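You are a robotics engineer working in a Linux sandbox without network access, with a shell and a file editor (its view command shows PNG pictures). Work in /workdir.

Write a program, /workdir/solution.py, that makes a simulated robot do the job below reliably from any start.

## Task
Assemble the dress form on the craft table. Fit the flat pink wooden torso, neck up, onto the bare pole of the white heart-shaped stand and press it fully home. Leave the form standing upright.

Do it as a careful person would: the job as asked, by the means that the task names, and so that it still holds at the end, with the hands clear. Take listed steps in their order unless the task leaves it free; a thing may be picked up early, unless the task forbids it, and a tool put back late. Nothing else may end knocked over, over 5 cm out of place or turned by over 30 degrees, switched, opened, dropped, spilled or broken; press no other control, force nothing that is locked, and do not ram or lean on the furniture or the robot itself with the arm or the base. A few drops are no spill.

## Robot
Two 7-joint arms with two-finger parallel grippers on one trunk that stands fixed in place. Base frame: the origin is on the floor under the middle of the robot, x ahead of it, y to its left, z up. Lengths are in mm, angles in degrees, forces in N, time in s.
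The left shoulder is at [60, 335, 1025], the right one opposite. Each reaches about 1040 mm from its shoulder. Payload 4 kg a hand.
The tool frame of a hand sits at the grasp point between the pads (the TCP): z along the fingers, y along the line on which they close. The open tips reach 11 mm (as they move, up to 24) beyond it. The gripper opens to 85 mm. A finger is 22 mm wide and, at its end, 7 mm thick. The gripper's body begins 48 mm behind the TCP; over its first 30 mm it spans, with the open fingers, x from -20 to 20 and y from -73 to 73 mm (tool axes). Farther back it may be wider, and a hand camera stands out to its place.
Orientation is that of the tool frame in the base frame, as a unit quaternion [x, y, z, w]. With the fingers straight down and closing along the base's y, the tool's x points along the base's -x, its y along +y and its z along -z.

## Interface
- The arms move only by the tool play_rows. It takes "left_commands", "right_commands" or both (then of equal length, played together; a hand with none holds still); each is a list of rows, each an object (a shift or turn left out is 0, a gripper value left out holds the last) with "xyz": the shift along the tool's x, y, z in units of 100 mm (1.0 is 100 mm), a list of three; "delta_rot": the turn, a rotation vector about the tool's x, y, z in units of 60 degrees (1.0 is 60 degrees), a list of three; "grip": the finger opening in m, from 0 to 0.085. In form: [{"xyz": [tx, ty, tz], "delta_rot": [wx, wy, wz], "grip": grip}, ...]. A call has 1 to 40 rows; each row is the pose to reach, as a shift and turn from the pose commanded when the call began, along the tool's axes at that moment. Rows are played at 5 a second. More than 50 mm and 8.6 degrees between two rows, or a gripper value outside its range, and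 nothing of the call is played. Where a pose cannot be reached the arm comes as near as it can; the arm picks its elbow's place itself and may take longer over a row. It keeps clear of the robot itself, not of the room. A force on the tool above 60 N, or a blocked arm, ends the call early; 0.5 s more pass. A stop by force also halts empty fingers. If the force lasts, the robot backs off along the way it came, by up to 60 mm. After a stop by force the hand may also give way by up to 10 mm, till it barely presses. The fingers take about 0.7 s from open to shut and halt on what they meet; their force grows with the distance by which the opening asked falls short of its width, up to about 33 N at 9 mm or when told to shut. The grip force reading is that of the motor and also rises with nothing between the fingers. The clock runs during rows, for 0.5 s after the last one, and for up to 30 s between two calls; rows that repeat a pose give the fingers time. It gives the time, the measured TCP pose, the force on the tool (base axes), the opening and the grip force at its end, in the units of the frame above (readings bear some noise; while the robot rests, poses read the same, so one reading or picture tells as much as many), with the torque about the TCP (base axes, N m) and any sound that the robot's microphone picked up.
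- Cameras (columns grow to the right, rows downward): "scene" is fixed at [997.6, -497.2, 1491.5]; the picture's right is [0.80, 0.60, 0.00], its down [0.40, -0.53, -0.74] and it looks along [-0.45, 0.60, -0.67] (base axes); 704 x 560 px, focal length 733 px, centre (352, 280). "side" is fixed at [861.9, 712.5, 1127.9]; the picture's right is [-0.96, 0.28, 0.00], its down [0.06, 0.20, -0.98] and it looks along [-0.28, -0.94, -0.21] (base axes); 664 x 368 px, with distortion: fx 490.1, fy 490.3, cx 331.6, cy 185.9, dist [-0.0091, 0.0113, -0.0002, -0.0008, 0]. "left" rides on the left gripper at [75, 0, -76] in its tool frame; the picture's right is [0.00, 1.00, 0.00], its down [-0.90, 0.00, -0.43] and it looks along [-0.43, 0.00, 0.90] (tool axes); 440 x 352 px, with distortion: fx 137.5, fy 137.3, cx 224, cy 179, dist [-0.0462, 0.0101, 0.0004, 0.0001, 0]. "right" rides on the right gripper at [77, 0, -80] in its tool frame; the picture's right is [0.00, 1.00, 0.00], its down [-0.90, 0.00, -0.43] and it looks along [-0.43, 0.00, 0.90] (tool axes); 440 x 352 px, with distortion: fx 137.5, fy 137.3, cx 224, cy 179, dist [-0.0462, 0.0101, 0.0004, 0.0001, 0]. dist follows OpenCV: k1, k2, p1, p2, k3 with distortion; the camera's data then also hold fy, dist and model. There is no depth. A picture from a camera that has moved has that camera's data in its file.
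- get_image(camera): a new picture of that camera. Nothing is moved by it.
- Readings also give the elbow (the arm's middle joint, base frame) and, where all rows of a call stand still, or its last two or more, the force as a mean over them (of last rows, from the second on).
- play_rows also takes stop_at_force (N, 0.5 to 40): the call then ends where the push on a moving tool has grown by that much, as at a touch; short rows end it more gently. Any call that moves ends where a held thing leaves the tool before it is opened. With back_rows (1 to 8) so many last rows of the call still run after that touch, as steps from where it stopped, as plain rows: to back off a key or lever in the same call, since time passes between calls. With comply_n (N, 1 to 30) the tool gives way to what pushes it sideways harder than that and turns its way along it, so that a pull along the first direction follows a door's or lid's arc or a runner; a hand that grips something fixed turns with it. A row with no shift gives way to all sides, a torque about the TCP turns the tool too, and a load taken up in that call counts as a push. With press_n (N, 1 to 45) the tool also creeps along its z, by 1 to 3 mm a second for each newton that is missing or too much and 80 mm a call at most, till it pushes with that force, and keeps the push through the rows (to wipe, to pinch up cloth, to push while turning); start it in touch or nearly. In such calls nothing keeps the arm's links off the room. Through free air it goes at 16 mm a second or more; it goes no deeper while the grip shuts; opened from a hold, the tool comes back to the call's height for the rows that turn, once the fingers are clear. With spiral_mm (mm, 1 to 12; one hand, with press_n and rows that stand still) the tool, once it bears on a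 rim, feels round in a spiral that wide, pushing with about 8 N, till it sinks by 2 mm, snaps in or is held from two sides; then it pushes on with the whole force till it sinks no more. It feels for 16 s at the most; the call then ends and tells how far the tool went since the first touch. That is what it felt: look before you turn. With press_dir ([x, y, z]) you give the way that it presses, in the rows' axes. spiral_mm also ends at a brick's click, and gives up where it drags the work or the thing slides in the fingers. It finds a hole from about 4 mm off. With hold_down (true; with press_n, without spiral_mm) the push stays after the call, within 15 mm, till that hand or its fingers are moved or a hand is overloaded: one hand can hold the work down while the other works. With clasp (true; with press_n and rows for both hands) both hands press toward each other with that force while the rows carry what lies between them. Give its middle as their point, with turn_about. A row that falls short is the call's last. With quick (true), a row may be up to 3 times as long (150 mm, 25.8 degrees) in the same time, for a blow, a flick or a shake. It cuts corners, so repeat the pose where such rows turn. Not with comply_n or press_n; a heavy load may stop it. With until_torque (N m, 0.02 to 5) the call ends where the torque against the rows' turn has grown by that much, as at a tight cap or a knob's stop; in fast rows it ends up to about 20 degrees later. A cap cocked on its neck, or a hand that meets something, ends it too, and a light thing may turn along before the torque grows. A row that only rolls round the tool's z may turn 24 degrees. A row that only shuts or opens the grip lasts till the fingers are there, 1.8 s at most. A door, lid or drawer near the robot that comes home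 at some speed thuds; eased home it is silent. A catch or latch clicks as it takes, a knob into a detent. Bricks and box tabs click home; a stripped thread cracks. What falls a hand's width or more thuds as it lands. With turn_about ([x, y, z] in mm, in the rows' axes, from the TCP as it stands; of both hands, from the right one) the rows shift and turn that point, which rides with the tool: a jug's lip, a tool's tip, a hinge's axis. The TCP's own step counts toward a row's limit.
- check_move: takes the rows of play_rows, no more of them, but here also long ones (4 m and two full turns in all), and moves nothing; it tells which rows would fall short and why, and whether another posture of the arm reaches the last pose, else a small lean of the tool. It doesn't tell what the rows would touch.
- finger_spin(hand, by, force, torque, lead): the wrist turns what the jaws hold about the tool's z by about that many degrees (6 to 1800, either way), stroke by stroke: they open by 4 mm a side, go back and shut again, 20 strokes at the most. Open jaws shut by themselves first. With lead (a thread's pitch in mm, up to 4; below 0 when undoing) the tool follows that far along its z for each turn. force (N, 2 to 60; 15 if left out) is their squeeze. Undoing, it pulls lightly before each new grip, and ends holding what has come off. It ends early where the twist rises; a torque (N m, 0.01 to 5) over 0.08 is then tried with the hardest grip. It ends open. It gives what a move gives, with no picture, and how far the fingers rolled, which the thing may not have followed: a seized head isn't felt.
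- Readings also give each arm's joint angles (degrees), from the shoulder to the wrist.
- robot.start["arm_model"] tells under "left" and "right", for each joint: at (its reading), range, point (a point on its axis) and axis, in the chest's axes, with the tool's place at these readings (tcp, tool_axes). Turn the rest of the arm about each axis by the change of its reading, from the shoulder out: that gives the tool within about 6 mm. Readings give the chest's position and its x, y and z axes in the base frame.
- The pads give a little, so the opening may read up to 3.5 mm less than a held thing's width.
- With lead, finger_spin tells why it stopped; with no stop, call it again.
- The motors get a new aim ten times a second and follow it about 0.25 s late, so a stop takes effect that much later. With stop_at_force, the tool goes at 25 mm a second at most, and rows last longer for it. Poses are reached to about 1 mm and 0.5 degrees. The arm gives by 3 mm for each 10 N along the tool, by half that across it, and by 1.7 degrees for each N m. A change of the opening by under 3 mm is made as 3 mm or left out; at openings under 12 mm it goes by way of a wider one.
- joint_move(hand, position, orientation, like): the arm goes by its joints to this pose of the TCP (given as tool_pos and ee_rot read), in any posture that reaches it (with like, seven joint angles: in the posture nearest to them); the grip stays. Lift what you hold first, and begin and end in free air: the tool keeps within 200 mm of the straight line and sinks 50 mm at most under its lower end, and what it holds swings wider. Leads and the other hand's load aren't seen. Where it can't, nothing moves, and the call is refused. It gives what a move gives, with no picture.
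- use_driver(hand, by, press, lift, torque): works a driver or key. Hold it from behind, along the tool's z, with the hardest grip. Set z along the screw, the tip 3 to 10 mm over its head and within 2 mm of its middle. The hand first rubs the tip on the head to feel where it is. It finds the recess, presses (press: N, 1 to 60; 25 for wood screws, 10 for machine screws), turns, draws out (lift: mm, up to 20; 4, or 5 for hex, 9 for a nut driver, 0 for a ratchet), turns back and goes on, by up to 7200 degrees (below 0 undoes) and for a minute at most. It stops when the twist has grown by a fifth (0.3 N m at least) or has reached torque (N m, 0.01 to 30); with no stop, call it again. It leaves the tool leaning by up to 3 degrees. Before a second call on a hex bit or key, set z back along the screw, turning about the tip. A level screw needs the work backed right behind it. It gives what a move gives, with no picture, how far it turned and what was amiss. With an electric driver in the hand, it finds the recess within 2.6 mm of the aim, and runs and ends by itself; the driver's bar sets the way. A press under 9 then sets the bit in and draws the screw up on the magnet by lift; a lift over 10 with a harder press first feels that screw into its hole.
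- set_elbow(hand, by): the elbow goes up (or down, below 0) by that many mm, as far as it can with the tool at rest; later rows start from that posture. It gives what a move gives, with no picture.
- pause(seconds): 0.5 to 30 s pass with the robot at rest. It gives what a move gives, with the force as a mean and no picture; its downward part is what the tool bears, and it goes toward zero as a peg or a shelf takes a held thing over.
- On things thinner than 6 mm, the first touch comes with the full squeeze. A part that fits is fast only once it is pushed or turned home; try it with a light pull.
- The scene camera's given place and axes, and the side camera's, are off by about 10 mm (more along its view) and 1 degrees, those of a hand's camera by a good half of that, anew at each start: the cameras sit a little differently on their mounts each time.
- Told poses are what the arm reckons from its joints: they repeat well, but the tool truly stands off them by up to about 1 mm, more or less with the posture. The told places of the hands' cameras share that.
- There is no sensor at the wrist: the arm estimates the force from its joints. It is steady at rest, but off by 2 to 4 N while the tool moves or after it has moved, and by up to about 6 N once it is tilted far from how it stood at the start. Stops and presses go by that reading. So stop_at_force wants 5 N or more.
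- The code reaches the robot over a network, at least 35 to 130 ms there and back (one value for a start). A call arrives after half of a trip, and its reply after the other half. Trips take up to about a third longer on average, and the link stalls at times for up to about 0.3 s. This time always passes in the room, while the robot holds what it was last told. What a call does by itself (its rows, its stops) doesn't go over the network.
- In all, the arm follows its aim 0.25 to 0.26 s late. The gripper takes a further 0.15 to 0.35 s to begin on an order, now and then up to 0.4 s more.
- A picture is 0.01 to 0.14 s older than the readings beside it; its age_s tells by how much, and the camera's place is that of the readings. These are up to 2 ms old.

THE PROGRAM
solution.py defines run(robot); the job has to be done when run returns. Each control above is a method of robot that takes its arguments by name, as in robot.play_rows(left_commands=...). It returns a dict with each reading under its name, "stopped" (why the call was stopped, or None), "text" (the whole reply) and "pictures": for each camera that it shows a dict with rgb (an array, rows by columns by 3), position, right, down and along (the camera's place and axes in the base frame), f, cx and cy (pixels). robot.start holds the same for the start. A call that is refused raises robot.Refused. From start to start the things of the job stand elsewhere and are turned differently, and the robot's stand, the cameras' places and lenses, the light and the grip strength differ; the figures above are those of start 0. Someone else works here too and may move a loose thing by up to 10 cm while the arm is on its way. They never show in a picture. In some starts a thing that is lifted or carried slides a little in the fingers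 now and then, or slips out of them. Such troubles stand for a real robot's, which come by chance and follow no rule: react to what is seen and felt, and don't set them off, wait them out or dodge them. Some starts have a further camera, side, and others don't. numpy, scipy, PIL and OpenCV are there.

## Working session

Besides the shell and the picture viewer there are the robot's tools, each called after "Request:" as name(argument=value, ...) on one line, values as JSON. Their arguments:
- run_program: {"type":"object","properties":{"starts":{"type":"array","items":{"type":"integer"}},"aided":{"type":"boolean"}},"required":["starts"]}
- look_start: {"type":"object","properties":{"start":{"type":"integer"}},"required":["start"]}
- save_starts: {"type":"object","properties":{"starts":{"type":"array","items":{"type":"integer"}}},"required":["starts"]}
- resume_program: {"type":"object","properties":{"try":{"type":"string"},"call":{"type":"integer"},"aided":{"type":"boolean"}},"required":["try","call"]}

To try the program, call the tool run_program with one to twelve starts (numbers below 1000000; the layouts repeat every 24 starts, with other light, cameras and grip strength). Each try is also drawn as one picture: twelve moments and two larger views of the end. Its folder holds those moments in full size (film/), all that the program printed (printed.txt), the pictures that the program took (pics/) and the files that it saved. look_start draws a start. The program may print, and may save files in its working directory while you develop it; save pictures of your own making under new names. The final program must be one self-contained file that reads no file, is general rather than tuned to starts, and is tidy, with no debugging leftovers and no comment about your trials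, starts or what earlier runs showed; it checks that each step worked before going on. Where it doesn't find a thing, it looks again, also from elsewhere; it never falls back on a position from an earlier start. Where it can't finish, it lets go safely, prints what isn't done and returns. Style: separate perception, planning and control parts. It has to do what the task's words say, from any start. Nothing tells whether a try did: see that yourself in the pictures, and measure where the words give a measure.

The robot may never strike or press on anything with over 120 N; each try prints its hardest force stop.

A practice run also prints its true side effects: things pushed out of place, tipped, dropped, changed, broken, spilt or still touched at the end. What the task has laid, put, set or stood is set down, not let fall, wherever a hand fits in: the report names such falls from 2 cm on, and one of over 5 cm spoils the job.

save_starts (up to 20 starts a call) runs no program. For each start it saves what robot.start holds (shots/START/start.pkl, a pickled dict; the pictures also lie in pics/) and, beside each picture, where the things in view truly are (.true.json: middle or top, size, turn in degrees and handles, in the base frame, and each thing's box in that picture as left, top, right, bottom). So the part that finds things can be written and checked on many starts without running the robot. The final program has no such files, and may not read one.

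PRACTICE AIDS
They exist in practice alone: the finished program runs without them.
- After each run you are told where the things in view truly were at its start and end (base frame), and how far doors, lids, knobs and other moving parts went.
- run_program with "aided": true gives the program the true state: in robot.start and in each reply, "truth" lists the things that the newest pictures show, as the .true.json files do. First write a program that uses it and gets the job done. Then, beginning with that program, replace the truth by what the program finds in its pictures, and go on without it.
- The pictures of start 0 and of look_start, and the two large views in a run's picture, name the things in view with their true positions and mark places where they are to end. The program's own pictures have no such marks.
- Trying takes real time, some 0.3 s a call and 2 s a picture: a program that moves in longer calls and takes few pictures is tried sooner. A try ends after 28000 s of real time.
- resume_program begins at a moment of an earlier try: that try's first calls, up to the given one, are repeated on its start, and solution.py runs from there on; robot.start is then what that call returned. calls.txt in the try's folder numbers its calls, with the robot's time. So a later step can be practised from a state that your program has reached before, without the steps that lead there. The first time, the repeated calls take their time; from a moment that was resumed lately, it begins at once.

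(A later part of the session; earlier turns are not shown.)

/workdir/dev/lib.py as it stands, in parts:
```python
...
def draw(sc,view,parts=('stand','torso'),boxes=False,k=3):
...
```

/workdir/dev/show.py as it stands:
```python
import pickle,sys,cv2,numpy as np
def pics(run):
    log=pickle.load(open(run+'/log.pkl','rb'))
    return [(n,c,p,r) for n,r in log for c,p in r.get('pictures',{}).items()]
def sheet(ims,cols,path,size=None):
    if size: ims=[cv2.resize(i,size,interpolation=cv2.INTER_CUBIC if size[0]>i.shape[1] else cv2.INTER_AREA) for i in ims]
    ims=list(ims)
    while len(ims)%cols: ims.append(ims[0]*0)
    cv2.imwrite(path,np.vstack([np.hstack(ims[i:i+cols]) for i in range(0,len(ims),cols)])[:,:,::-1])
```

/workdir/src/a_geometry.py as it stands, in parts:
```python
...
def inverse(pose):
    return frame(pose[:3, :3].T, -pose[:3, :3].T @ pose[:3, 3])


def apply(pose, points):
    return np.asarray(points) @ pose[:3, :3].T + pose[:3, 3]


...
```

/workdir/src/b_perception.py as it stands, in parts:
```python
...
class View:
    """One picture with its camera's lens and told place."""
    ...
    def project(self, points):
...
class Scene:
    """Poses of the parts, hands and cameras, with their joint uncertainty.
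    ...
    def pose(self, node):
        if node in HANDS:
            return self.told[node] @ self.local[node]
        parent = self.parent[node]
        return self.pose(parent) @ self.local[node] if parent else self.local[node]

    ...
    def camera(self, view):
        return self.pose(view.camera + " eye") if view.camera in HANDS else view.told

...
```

Request:
run_program(starts=[0], aided=true)

```text
start 0: the program ran to its end; ended at 140 s after 127 calls; force stops 0; side effects: none; picture: runs/018_start0/film.png
truly, at the start (base frame, mm): heart-shaped stand middle [904.0, -16.0, 812.0], turned -126.0 degrees
truly, at the end (base frame, mm): heart-shaped stand middle [903.0, -17.0, 812.0], turned -126.0 degrees; pink torso middle [905.0, -18.0, 909.0], turned -139.0 degrees; white paper rose middle [1006.0, -81.0, 772.0], turned 135.0 degrees; white paper rose middle [1005.0, -128.0, 772.0], turned -127.0 degrees; green rose tray middle [1030.0, -105.0, 767.0], turned -90.0 degrees; white paper rose middle [1055.0, -80.0, 772.0], turned -171.0 degrees; white paper rose middle [1054.0, -129.0, 772.0], turned -9.0 degrees; small craft tongs middle [1082.0, -180.0, 766.0], turned 0.0 degrees; pink paper rose middle [1130.0, -80.0, 772.0], turned 18.0 degrees; pink paper rose middle [1130.0, -130.0, 772.0], turned -136.0 degrees; pink rose tray middle [1155.0, -105.0, 767.0], turned -90.0 degrees; pearl-trimmed dress form middle [1183.0, 161.0, 872.0], turned -102.0 degrees; pink paper rose middle [1179.0, -81.0, 772.0], turned -88.0 degrees; glue gun middle [1102.0, -280.0, 809.0], turned -180.0 degrees; glue gun switch middle [1144.0, -280.0, 859.0], slid to -0.0 (shut 0.0, open 7.0); silicone mat middle [1095.0, -280.0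, 761.0], turned -90.0 degrees
truly, parts that move: glue gun switch slides from 0 (shut) to 7 (open) mm: -0 at the start, -0 to -0 on the way, -0 at the end; glue gun trigger turns from 0 (shut) to 20 (open) degrees: -0 at the start, -0 to -0 on the way, -0 at the end
15.9, 935.9] F [0.3, 4.1, 2.7] gap 11.8 32.4 q [7, 63, -12, 55, -69, 20, -88]  
   #116 t126.7 play_ right x5 [905.6, -17.1, 929.9] F [-0.1, 4.6, 2.6] gap 11.8 32.9 q [7, 63, -13, 55, -70, 19, -87]  
        hole-pole [ 0.24 -1.27 -3.45] tilt 0.0
   #117 t127.7 play_ right x2 [905.7, -16.8, 927.8] F [-0.6, 3.7, 2.5] gap 11.8 33.3 q [7, 64, -14, 55, -70, 19, -86]  
        hole-pole [ 0.21 -0.96 -5.56] tilt 0.1
   #118 t128.6 play_ right x2 [905.9, -16.9, 923.9] F [0.3, 3.7, 3.3] gap 11.8 33.1 q [6, 64, -14, 55, -70, 18, -86]  
        hole-pole [ 0.53 -1.06 -9.45] tilt 0.0
        truth heart [905.0, -16.0, 812.0] -126.0 0
        truth pink  [907.0, -16.0, 912.0] -139.0 1
        truth heart [905.0, -16.0, 812.0] -126.0 0
        truth pink  [906.0, -16.0, 912.0] -139.0 1
      fit 64 #119 left stand 0.85 [906.42 -17.11 761.95] yaw -127.4 moved [-0.07  0.14  0.01  0.   -0.   -0.12] table table 761.8
      fit 65 #119 left torso 0.85 [905.41 -17.84 911.93] yaw 39.6 moved [-0.04 -1.54  0.43 -0.02 -0.08 -0.  ] right table 761.8
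      fit 66 #120 right stand 0.77 [906.49 -17.5  761.95] yaw -127.0 moved [ 0.25  0.27 -0.03  0.    0.    0.38] table table 761.8
      fit 67 #120 right torso 0.96 [905.29 -17.81 911.95] yaw 39.6 moved [ 0.03 -0.   -0.02  0.01 -0.01  0.  ] right table 761.8
>> press ['right', 20.0] t128.6
   #121 t131.5 play_ right x10 [906.3, -16.6, 921.8] F [-0.5, 3.5, 11.5] gap 11.8 33.2 q [6, 64, -16, 55, -71, 18, -83]  
   #122 t132.9 play_ right x4 [907.0, -16.0, 920.9] F [-0.7, 4.4, 13.1] gap 11.8 32.5 q [5, 65, -17, 55, -71, 17, -82]  
   #123 t134.3 play_ right x4 [907.3, -15.8, 919.7] F [-0.3, 4.1, 14.2] gap 11.8 32.8 q [5, 65, -18, 55, -72, 17, -81] snap 
   #124 t135.9 play_ right x5 [906.1, -17.2, 920.0] F [1.5, 4.7, 3.9] gap 11.8 32.3 q [6, 64, -16, 55, -71, 18, -84]  
>> let_go ['right'] t135.9
   #125 t137.5 play_ right x2 [905.4, -16.9, 919.9] F [-1.2, 5.0, 3.3] gap 42.2 0.0 q [6, 64, -16, 56, -71, 18, -83]  
   #126 t139.7 play_ right x8 [858.6, -57.6, 952.2] F [0.5, 3.7, 3.0] gap 42.2 0.1 q [-4, 57, -27, 70, -78, 13, -68]  
        truth heart [903.0, -17.0, 812.0] -126.0 0
        truth pink  [905.0, -18.0, 909.0] -139.0 0
      fit 68 #127 left stand 0.85 [906.25 -17.68 761.98] yaw -127.0 moved [ 0.3  -0.09  0.02  0.    0.01 -0.01] table table 761.8
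      fit 69 #127 left torso 0.87 [904.54 -20.14 909.15] yaw 38.0 moved [-2.74  1.75 -0.11 -0.22 -1.53  0.4 ] stand table 761.8
snapped True 13.194148931040218
END t 139.7 calls 127
```

```bash
cd /workdir; grep -v truth runs/018_start0/printed.txt | cut -c1-190 | head -125; grep -A1 hole-pole runs/018_start0/printed.txt | grep hole | awk 'NR%2==1'
```

```text
>> assemble [] t0.0
>> survey [] t0.0
   #1 t1.3 play_ left x1 [431.9, 158.9, 1088.2] F [0.1, -0.1, 0.1] gap 85.1 0.0 q [0, 16, -34, 82, 9, 84, 146]  
   #2 t3.8 joint left x0 [723.3, 180.0, 1049.8] F [-4.1, -0.3, -0.4] gap 85.1 0.0 q [-8, 39, -46, 69, 43, 57, 147]  
   #3 t4.8 play_ left x2 [722.8, 179.7, 1031.1] F [-1.6, -0.7, 0.2] gap 85.1 0.0 q [-9, 39, -45, 73, 44, 53, 145]  
   #4 t5.8 play_ left x2 [722.9, 179.3, 1031.5] F [-1.5, -0.6, 0.6] gap 85.1 0.1 q [-9, 39, -45, 73, 44, 53, 145]  
      spot left stand [(0.89, 914.0, -10.0), (0.7, 819.0, 133.0), (0.65, 767.0, 131.0), (0.61, 1005.0, -126.0), (0.52, 1060.0, -58.0)]
      fit 0 #5 left stand 0.82 [918.87  -9.28 759.34] yaw -128.4 moved [-3.94  3.23 -0.66  0.   -0.03  3.63] table table 759.3
      spot left torso [(0.96, 788.0, 136.0), (0.65, 1024.0, -96.0), (0.55, 1000.0, -250.0), (0.55, 1028.0, -58.0), (0.49, 922.0, -22.0)]
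      pink 0.122
      fit 1 #5 left torso 1.00 [791.31 134.34 762.51] yaw 89.8 moved [-1.86 -3.64 -2.84  0.01 -0.   -0.2 ] table table 756.5
   #6 t8.2 play_ right x1 [417.5, -192.9, 1074.9] F [-1.6, 1.2, 0.3] gap 85.1 0.0 q [-23, 18, -60, 89, 16, 82, 142]  
   #7 t10.6 joint right x0 [728.0, -177.4, 1046.2] F [-0.9, 1.8, 1.1] gap 85.1 0.1 q [-8, 40, -47, 69, 44, 57, 146]  
   #8 t11.6 play_ right x2 [727.5, -177.1, 1027.3] F [-0.4, 1.9, 0.8] gap 85.1 0.0 q [-9, 40, -46, 71, 46, 54, 144]  
   #9 t12.6 play_ right x2 [727.6, -177.1, 1027.1] F [-0.3, 1.8, 0.8] gap 85.1 0.1 q [-9, 40, -46, 71, 45, 54, 144]  
      fit 2 #10 right stand 0.70 [919.8  -19.2  756.58] yaw -127.6 moved [ 7.72  0.18  0.03 -0.   -0.01  0.73] table table 756.6
      fit 3 #10 right torso 0.78 [786.75 128.35 762.27] yaw 89.9 moved [-0.46  0.69 -0.27 -0.01  0.    0.45] table table 756.3
      check: right hand would fall short: row 25, 26, 27, 28, 29, 30 (row 25: joint 2, 7 at its end (1 is at the shoulder); short by 2.0 mm and 23.0 degrees; another posture of the arm reach
   #13 t21.6 play_ right x40 [707.0, 70.6, 929.7] F [-0.4, 5.6, 5.0] gap 42.5 0.2 q [-19, 108, -92, 97, 11, -27, 8]  
   #14 t23.1 play_ right x4 [707.0, 69.6, 841.3] F [-0.9, 5.2, 4.3] gap 42.5 0.1 q [-19, 120, -92, 92, 22, -21, 8]  
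>> pick ['left'] t23.1
      check: left hand would fall short: row 24, 25 (row 24: joint 7 at its end (1 is at the shoulder); short by 3.0 mm and 134.0 degrees; another posture of the arm reaches the last pose)
      check: left hand would fall short: row 28, 29, 30, 31, 32, 33, 34, 35, 36 (row 28: joint 7 at its end (1 is at the shoulder); short by 1.0 mm and 139.0 degrees; another posture of the 
      check: left hand would fall short: row 16, 17, 18, 19, 20, 21 (row 16: joint 7 at its end (1 is at the shoulder); short by 2.0 mm and 129.0 degrees; another posture of the arm reaches 
      check: left hand would fall short: row 31, 32, 33, 34, 35, 36, 37, 38, 39, 40 (row 31: joint 7 at its end (1 is at the shoulder); short by 1.0 mm and 119.0 degrees; another posture of 
      check: left hand would fall short: row 7, 8, 9, 10, 11, 12, 13, 14, 15, 16, 17, 18, 19, 20, 21, 22, 23 (row 7: joint 7 at its end (1 is at the shoulder); short by 7.0 mm and 7.0 degree
      check: left hand would fall short: row 11, 12, 13, 14, 15, 16, 17, 18, 19, 20, 21, 22, 23, 24, 25, 26, 27, 28, 29, 30, 31, 32, 33, 34 (row 11: joint 7 at its end (1 is at the shoulder)
      check: left hand would fall short: row 15, 16, 17, 18, 19, 20, 21, 22, 23, 24, 25, 26, 27, 28, 29, 30, 31, 32, 33, 34, 35, 36, 37, 38, 39, 40 (row 15: joint 6, 7 at its end (1 is at th
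      check: left hand would fall short: row 17, 18, 19, 20, 21, 22, 23, 24, 25, 26, 27, 28, 29, 30, 31, 32, 33, 34, 35, 36, 37, 38 (row 17: joint 7 at its end (1 is at the shoulder); short 
   #23 t24.7 play_ left x1 [722.6, 179.7, 1046.3] F [-1.8, -1.0, -1.8] gap 85.1 0.1 q [-9, 38, -45, 71, 43, 55, 146]  
   #24 t33.4 joint left x0 [773.0, 131.1, 1046.4] F [-2.9, 0.1, -2.0] gap 85.1 0.1 q [24, 51, 23, 31, -14, 80, -12]  
   #25 t35.8 play_ left x9 [781.2, 127.9, 884.8] F [-1.3, 0.3, 0.5] gap 85.1 0.1 q [26, 56, 22, 52, -15, 56, -10]  
   #26 t37.4 play_ left x2 [781.3, 128.0, 884.6] F [-1.1, 0.4, 0.7] gap 64.4 0.0 q [26, 56, 22, 52, -15, 56, -10]  
      fit 4 #27 left stand 0.88 [909.37 -18.65 754.66] yaw -126.9 moved [ 6.25 -9.5  -1.66 -0.03 -0.06  0.71] table table 754.6
      fit 5 #27 left torso 0.99 [777.24 129.82 760.83] yaw 89.5 moved [ 0.46 -0.57  0.24 -0.    0.   -0.32] table table 754.9
   #29 t38.8 play_ left x3 [800.2, 129.1, 817.7] F [-2.7, 0.0, -1.3] gap 64.4 0.0 q [22, 67, 20, 38, -16, 63, -10]  
      fit 6 #30 left stand 0.95 [907.56 -18.52 757.84] yaw -127.1 moved [ 0.73 -1.31  2.86 -0.02 -0.07 -0.18] table table 757.7
      fit 7 #30 left torso 1.00 [775.98 129.8  763.85] yaw 89.6 moved [ 0.02  0.04  0.21 -0.   -0.01  0.03] table table 757.9
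   #31 t40.1 play_ left x3 [805.5, 129.5, 796.3] F [-2.8, 0.4, -1.2] gap 64.4 0.1 q [22, 69, 20, 37, -17, 62, -10]  
   #32 t42.8 play_ left x12 [808.3, 129.2, 781.1] F [-3.7, -0.2, 1.1] gap 64.4 0.2 q [22, 71, 20, 36, -16, 61, -10]  stopped in row 10 (left hand): the force on the tool changed by as much a
   #33 t43.7 play_ left x2 [808.1, 129.7, 784.4] F [-3.1, 0.1, -1.1] gap 64.4 0.0 q [22, 70, 20, 36, -16, 61, -10]  
   #34 t45.6 play_ left x2 [808.1, 129.3, 784.8] F [-3.6, 0.7, 3.2] gap 47.7 32.9 q [22, 70, 20, 36, -16, 61, -10]  
>> pass_over ['left', 'right'] t45.6
   #35 t47.2 play_ left x5 [807.8, 129.6, 814.5] F [-3.2, -0.4, -2.7] gap 47.7 32.9 q [22, 68, 20, 35, -16, 64, -10]  
   #37 t48.9 play_ left x5 [807.2, 131.9, 859.7] F [-2.5, 1.2, -2.1] gap 47.7 32.7 q [19, 65, 15, 34, -16, 67, 5]  
      fit 8 #38 left stand 0.93 [907.33 -18.29 758.16] yaw -127.0 moved [ 0.04 -0.16  0.13 -0.01  0.01  0.06] table table 758.1
      fit 9 #38 left torso 0.60 [777.33 137.88 834.63] yaw 75.5 moved [ 1.1   0.52  2.73 -9.27  1.69  0.24] left table 758.9
      fit 11 #39 right torso 0.31 [777.33 137.88 834.63] yaw 75.5 moved [0. 0. 0. 0. 0. 0.] left table 758.9
   #40 t50.7 play_ right x5 [738.3, 104.5, 831.2] F [-0.3, 5.0, 4.4] gap 42.5 0.1 q [-12, 123, -100, 80, 34, -14, 11]  
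      fit 13 #41 right torso 0.33 [776.77 140.83 834.47] yaw 75.4 moved [0. 0. 0. 0. 0. 0.] left table 758.9
   #42 t52.6 play_ right x6 [764.7, 139.7, 833.2] F [-0.8, 4.9, 2.7] gap 42.5 0.1 q [-5, 123, -105, 71, 36, -10, 10]  
   #43 t54.4 play_ right x2 [763.9, 140.0, 833.1] F [-0.3, 6.5, 3.6] gap 11.8 32.6 q [-5, 123, -106, 71, 36, -10, 10]  
   #44 t55.8 play_ left x2 [807.6, 131.6, 859.8] F [-0.3, 0.0, -1.8] gap 85.1 0.1 q [18, 65, 15, 32, -15, 68, 5]  
   #45 t57.4 play_ left x5 [792.5, 136.1, 917.9] F [-3.5, 1.5, -2.2] gap 85.1 0.1 q [19, 60, 15, 34, -15, 72, 5]  
      fit 14 #46 left stand 0.88 [907.42 -18.58 758.98] yaw -126.9 moved [-0.01 -0.07 -0.05 -0.01 -0.01 -0.03] table table 758.9
      fit 15 #46 left torso 1.00 [777.37 138.23 834.97] yaw 75.2 moved [-2.23 -1.73  0.13 -0.15 -0.03 -0.44] right table 759.3
>> present ['right'] t57.4
   #48 t60.0 play_ left x7 [728.3, 265.7, 952.6] F [0.0, 1.3, -2.0] gap 85.1 0.1 q [12, 32, 8, 101, -22, 3, 17]  
   #50 t65.1 play_ right x20 [906.2, -20.0, 957.8] F [-0.6, 4.9, 2.2] gap 11.8 32.5 q [4, 62, -19, 57, -73, 17, -80]  
   #52 t67.8 play_ left x10 [855.0, 41.2, 836.0] F [-4.5, 2.0, 1.3] gap 85.1 0.1 q [-19, 90, -72, 66, 32, 5, 52]  
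      fit 16 #53 left stand 0.88 [907.   -18.47 760.61] yaw -127.2 moved [ 0.01 -0.08  1.27  0.01 -0.02 -0.22] table table 760.5
      fit 17 #53 left torso 0.80 [905.14 -19.59 946.12] yaw 40.2 moved [ 2.12  0.17  0.18 -0.02 -0.09  3.47] right table 760.6
      fit 18 #54 right stand 0.86 [906.96 -18.17 760.99] yaw -127.0 moved [-0.06 -0.22  0.28 -0.03 -0.    0.05] table table 760.9
      fit 19 #54 right torso 0.72 [905.76 -20.02 945.89] yaw 40.2 moved [ 0.07 -0.26  0.36  0.2   0.04 -0.  ] right table 761.4
>> thread ['right', np.float64(40.44013254460809)] t67.8
   #55 t69.8 play_ right x5 [906.3, -16.0, 940.6] F [-0.7, 4.3, 2.7] gap 11.8 32.8 q [8, 62, -10, 54, -68, 21, -91]  
      fit 20 #56 left stand 0.87 [906.38 -17.49 761.58] yaw -127.3 moved [ 0.01  0.02  0.02 -0.   -0.01 -0.22] table table 761.4
      fit 21 #56 left torso 0.91 [905.48 -16.91 929.43] yaw 40.4 moved [ 0.08  0.52  0.1  -0.01 -0.05  0.02] right table 761.4
      fit 22 #57 right stand 0.85 [906.32 -17.47 761.64] yaw -127.0 moved [ 0.01 -0.04  0.05 -0.01 -0.01  0.3 ] table table 761.5
      fit 23 #57 right torso 0.88 [905.66 -16.8  929.4 ] yaw 40.3 moved [ 0.09  0.04 -0.1   0.13 -0.02 -0.04] right table 761.5
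   #58 t71.2 play_ right x3 [905.5, -16.4, 936.1] F [-0.3, 4.8, 3.8] gap 11.8 33.0 q [8, 63, -11, 54, -69, 20, -90]  
   #59 t72.8 play_ right x5 [905.6, -16.2, 933.1] F [-1.1, 4.7, 5.7] gap 11.8 32.9 q [7, 63, -12, 55, -69, 20, -89]  
        hole-pole [-0.31  0.36 -0.96] tilt 0.3
   #60 t74.3 play_ right x4 [905.3, -16.0, 938.6] F [1.1, 4.2, 1.8] gap 11.8 32.6 q [8, 62, -11, 54, -68, 20, -90]  
        hole-pole [-0.7   0.46  4.54] tilt 0.2
      fit 24 #61 left stand 0.86 [906.36 -17.35 761.7 ] yaw -127.2 moved [-0.05  0.01  0.   -0.   -0.01 -0.17] table table 761.5
      fit 25 #61 left torso 0.86 [905.03 -17.33 927.1 ] yaw 40.1 moved [ 0.02 -1.05  0.04  0.01 -0.13 -0.06] right table 761.6
      fit 26 #62 right stand 0.83 [906.33 -17.38 761.77] yaw -127.0 moved [ 0.05  0.02  0.04 -0.   -0.01  0.17] table table 761.6
      fit 27 #62 right torso 0.94 [905.14 -17.27 927.11] yaw 40.1 moved [ 0.06  0.04 -0.01  0.04 -0.   -0.02] right table 761.6
   #63 t75.5 play_ right x2 [906.5, -17.0, 937.9] F [-1.2, 3.7, 2.9] gap 11.8 32.9 q [8, 62, -11, 54, -68, 20, -90]  
   #64 t77.1 play_ right x5 [906.5, -16.1, 933.1] F [-0.5, 4.1, 3.7] gap 11.8 32.9 q [8, 63, -12, 54, -69, 20, -89]  
        hole-pole [ 0.81 -0.32 -2.07] tilt 0.4
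   #65 t78.1 play_ right x2 [906.5, -16.0, 933.1] F [-1.2, 3.7, 7.1] gap 11.8 32.9 q [8, 63, -12, 54, -69, 20, -88]  
        hole-pole [ 0.97 -0.11 -2.07] tilt 0.4
   #66 t79.7 play_ right x5 [906.7, -16.2, 940.5] F [-1.6, 4.4, 1.8] gap 11.8 32.9 q [8, 62, -10, 54, -68, 20, -91]  
        hole-pole [ 0.96 -0.3   5.33] tilt 0.3
      fit 28 #67 left stand 0.86 [906.37 -17.32 761.78] yaw -127.2 moved [-0.03 -0.    0.01 -0.   -0.01 -0.12] table table 761.6
      fit 29 #67 left torso 0.84 [906.1  -17.04 929.31] yaw 40.1 moved [-0.36  1.08  0.1  -0.03 -0.06 -0.02] right table 761.6
      fit 30 #68 right stand 0.86 [906.37 -17.34 761.8 ] yaw -127.0 moved [ 0.01 -0.    0.04 -0.01  0.    0.18] table table 761.6
      fit 31 #68 right torso 0.96 [906.15 -16.99 929.31] yaw 40.1 moved [ 0.05  0.03 -0.04  0.05 -0.02 -0.01] right table 761.6
   #69 t81.1 play_ right x3 [906.9, -16.0, 936.7] F [-0.9, 4.0, 2.7] gap 11.8 33.2 q [8, 63, -11, 54, -68, 20, -90]  
   #70 t82.7 play_ right x5 [906.2, -15.6, 932.9] F [-0.6, 4.1, 4.8] gap 11.8 32.4 q [7, 63, -12, 54, -69, 21, -89]  
        hole-pole [-0.08  0.75 -1.27] tilt 0.4
   #71 t84.1 play_ right x4 [906.1, -15.9, 938.9] F [-0.2, 4.1, 0.8] gap 11.8 32.8 q [8, 63, -11, 54, -68, 21, -91]  
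        hole-pole [-0.19  0.25  4.74] tilt 0.2
      fit 32 #72 left stand 0.84 [906.4  -17.3  761.82] yaw -127.2 moved [-0.02  0.01  0.   -0.   -0.   -0.21] table table 761.7
      fit 33 #72 left torso 0.85 [905.29 -16.57 927.66] yaw 40.5 moved [ 0.09 -0.24  0.05 -0.01 -0.09 -0.04] right table 761.7
      fit 34 #73 right stand 0.81 [906.2  -17.08 761.89] yaw -127.1 moved [-0.05 -0.29  0.08 -0.    0.    0.14] table table 761.7
      fit 35 #73 right torso 0.94 [905.39 -16.6  927.62] yaw 40.4 moved [ 0.05  0.04 -0.02  0.03 -0.02 -0.01] right table 761.7
   #74 t85.4 play_ right x2 [906.0, -16.1, 936.6] F [-0.2, 4.5, 2.6] gap 11.8 32.1 q [8, 63, -11, 54, -68, 21, -90]  
   #75 t87.0 play_ right x5 [905.4, -15.4, 933.1] F [-0.4, 4.8, 4.5] gap 11.8 32.9 q [7, 63, -12, 54, -69, 20, -88]  
        hole-pole [-0.18  0.21 -1.43] tilt 0.2
   #76 t88.4 play_ right x4 [905.3, -15.3, 933.1] F [-1.0, 4.2, 7.6] gap 11.8 32.6 q [7, 63, -12, 54, -69, 20, -88]  
        hole-pole [-0.24  0.2  -1.43] tilt 0.2
   #77 t89.9 play_ right x5 [904.9, -14.9, 939.4] F [-0.5, 4.6, 2.4] gap 11.8 33.1 q [8, 62, -11, 54, -68, 20, -90]  
        hole-pole [-0.75  0.57  4.87] tilt 0.2
      fit 36 #78 left stand 0.86 [906.31 -17.16 761.9 ] yaw -127.3 moved [ 0.01  0.14  0.01  0.   -0.   -0.18] table table 761.7
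      fit 37 #78 left torso 0.88 [904.32 -16.1  928.29] yaw 40.3 moved [ 0.09  0.1   0.04 -0.   -0.08  0.02] right table 761.7
      fit 38 #79 right stand 0.82 [906.34 -17.22 761.92] yaw -127.1 moved [ 0.04  0.06  0.01 -0.    0.    0.14] table table 761.8
      fit 39 #79 right torso 0.94 [904.34 -16.06 928.32] yaw 40.3 moved [ 0.04  0.04 -0.02  0.03 -0.02 -0.01] right table 761.8
   #80 t91.2 play_ right x2 [905.4, -16.0, 936.9] F [-0.8, 2.7, 2.9] gap 11.8 32.4 q [8, 63, -11, 54, -68, 20, -89]  
   #81 t92.8 play_ right x5 [905.9, -15.6, 932.8] F [1.0, 3.9, 5.5] gap 11.8 32.9 q [7, 63, -12, 54, -69, 20, -88]  
        hole-pole [ 0.27  0.12 -1.64] tilt 0.2
   #82 t94.2 play_ right x4 [905.9, -15.5, 932.8] F [0.5, 3.7, 8.4] gap 11.8 32.6 q [7, 63, -12, 54, -69, 20, -88]  
        hole-pole [ 0.27  0.22 -1.64] tilt 0.2
   #83 t95.8 play_ right x5 [906.0, -14.7, 939.6] F [-0.6, 3.6, 1.9] gap 11.8 33.1 q [8, 62, -11, 54, -68, 21, -90]  
        hole-pole [0.24 1.04 5.16] tilt 0.1
      fit 40 #84 left stand 0.85 [906.43 -17.23 761.92] yaw -127.3 moved [-0.03  0.08 -0.   -0.   -0.   -0.17] table table 761.8
      fit 41 #84 left torso 0.90 [905.53 -15.94 928.2 ] yaw 40.3 moved [ 0.26 -0.06  0.06 -0.02 -0.07  0.06] right table 761.8
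      fit 42 #85 right stand 0.85 [906.47 -17.31 761.92] yaw -127.1 moved [ 0.05  0.07 -0.   -0.    0.    0.15] table table 761.7
      fit 43 #85 right torso 0.94 [905.54 -15.91 928.22] yaw 40.3 moved [ 0.04  0.01 -0.01  0.02 -0.01 -0.01] right table 761.8
   #86 t97.1 play_ right x2 [905.8, -16.5, 936.7] F [-0.8, 3.9, 4.3] gap 11.8 32.7 q [8, 63, -11, 54, -68, 20, -89]  
   #87 t98.7 play_ right x5 [905.7, -16.0, 932.9] F [0.5, 4.1, 5.3] gap 11.8 32.6 q [7, 63, -12, 54, -69, 20, -88]  
        hole-pole [ 0.06  0.08 -1.6 ] tilt 0.2
   #88 t100.0 play_ right x4 [905.6, -16.0, 932.8] F [0.1, 4.1, 8.4] gap 11.8 32.7 q [7, 63, -12, 54, -69, 20, -88]  
        hole-pole [-0.31  0.36 -0.96] tilt 0.3
        hole-pole [ 0.81 -0.32 -2.07] tilt 0.4
        hole-pole [ 0.96 -0.3   5.33] tilt 0.3
        hole-pole [-0.19  0.25  4.74] tilt 0.2
        hole-pole [-0.24  0.2  -1.43] tilt 0.2
        hole-pole [ 0.27  0.12 -1.64] tilt 0.2
        hole-pole [0.24 1.04 5.16] tilt 0.1
        hole-pole [ 0.   -0.03 -1.7 ] tilt 0.2
        hole-pole [ 0.15  0.14 -1.59] tilt 0.3
        hole-pole [-0.58  0.59  5.11] tilt 0.3
        hole-pole [ 0.25  0.11 -1.79] tilt 0.2
        hole-pole [-0.33 -0.48 -1.14] tilt 0.2
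        hole-pole [ 0.52 -0.27 -1.4 ] tilt 0.4
        hole-pole [ 1.02 -0.76  4.8 ] tilt 0.5
        hole-pole [ 0.21 -0.96 -5.56] tilt 0.1
```

View /workdir/runs/018_start0/film.png

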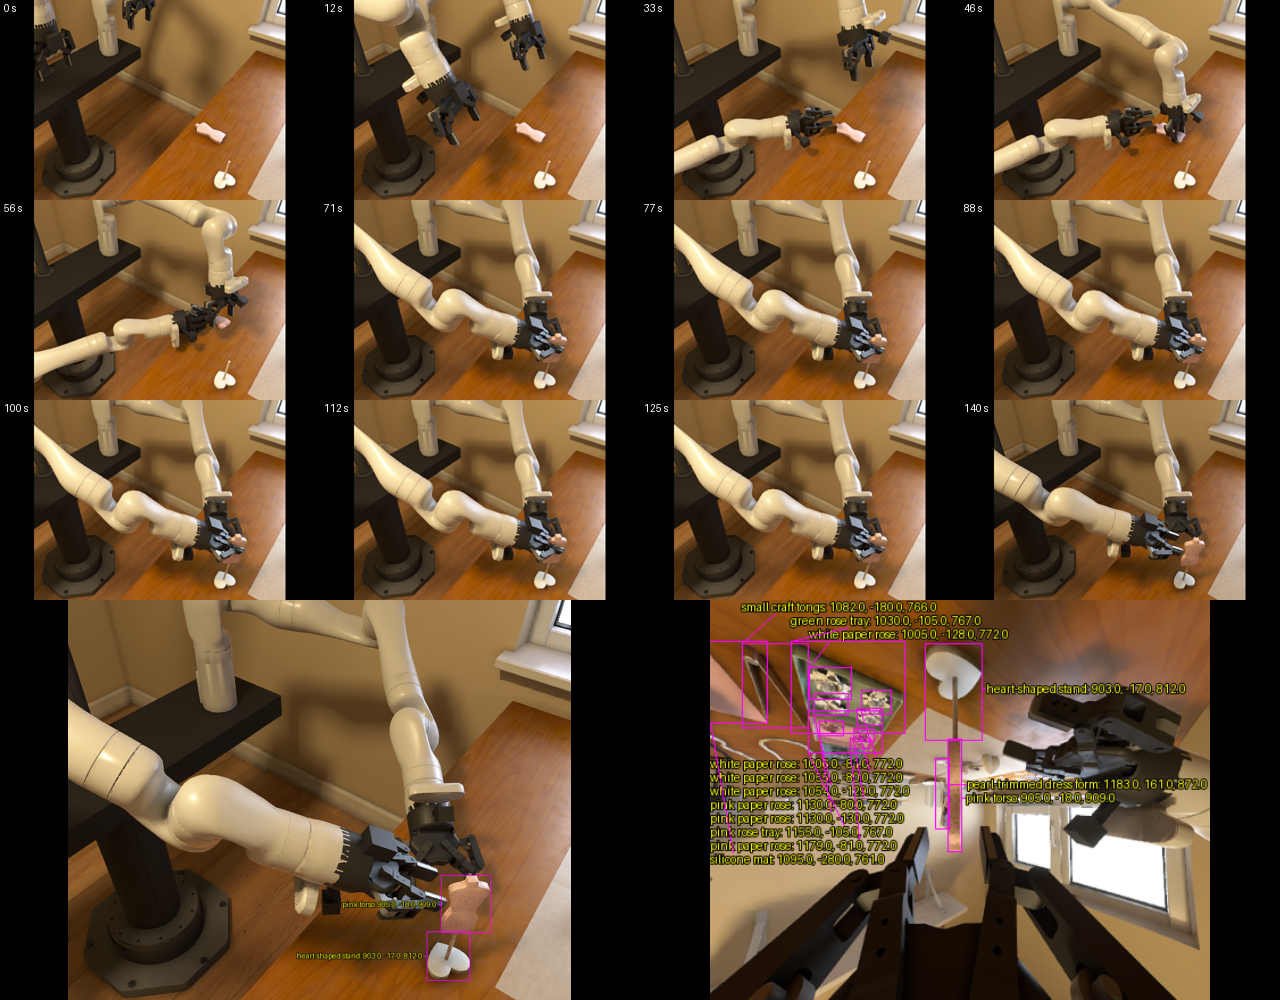

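```bash
cd /workdir/dev; cat >> lib.py <<'E'
def load(run):
    d=glob.glob(f'/workdir/runs/{int(run):03d}_*')[0]
    return pickle.load(open(d+'/trace.pkl','rb'))
def scene_of(state):
    sc=Scene.__new__(Scene); vars(sc).update(copy.deepcopy(state)); return sc
def view_of(log,no):
    (c,p),=log[no][2]['pictures'].items(); return View(c,p)
def overlay(run,k,z=2,crop=None,after=True,data=None,boxes=False,parts=('stand','torso')):
    log,fits=data or load(run); no,cam,part,r,a,b=fits[k]
    sc=scene_of(b if after else a); v=view_of(log,no)
    im=draw(sc,v,k=z,boxes=boxes,parts=parts)
    if crop is not None:
        c=v.project(apply(inverse(sc.camera(v))@sc.pose(crop[0]),crop[1])); w,h=crop[2:]
        im=cv2.getRectSubPix(im,(w,h),tuple(((c+.5)*z).round()-.5))
    cv2.putText(im,f'{run}/{k} #{no} {cam} {part} {r and round(r,2)}',(5,18),0,.55,(255,255,255),2)
    return im
E
python - <<'E'
from lib import *
D=load(18)
cr=('stand',(0,0,85),640,1000)
sheet([overlay(18,31,6,cr,data=D),overlay(18,31,6,cr,data=D,parts=()),overlay(18,29,6,cr,data=D)],3,'/tmp/a.png')
sheet([overlay(18,k,2,data=D) for k in (9,11,13,31)],2,'/tmp/b.png')
E
```

```text
(no output)
```

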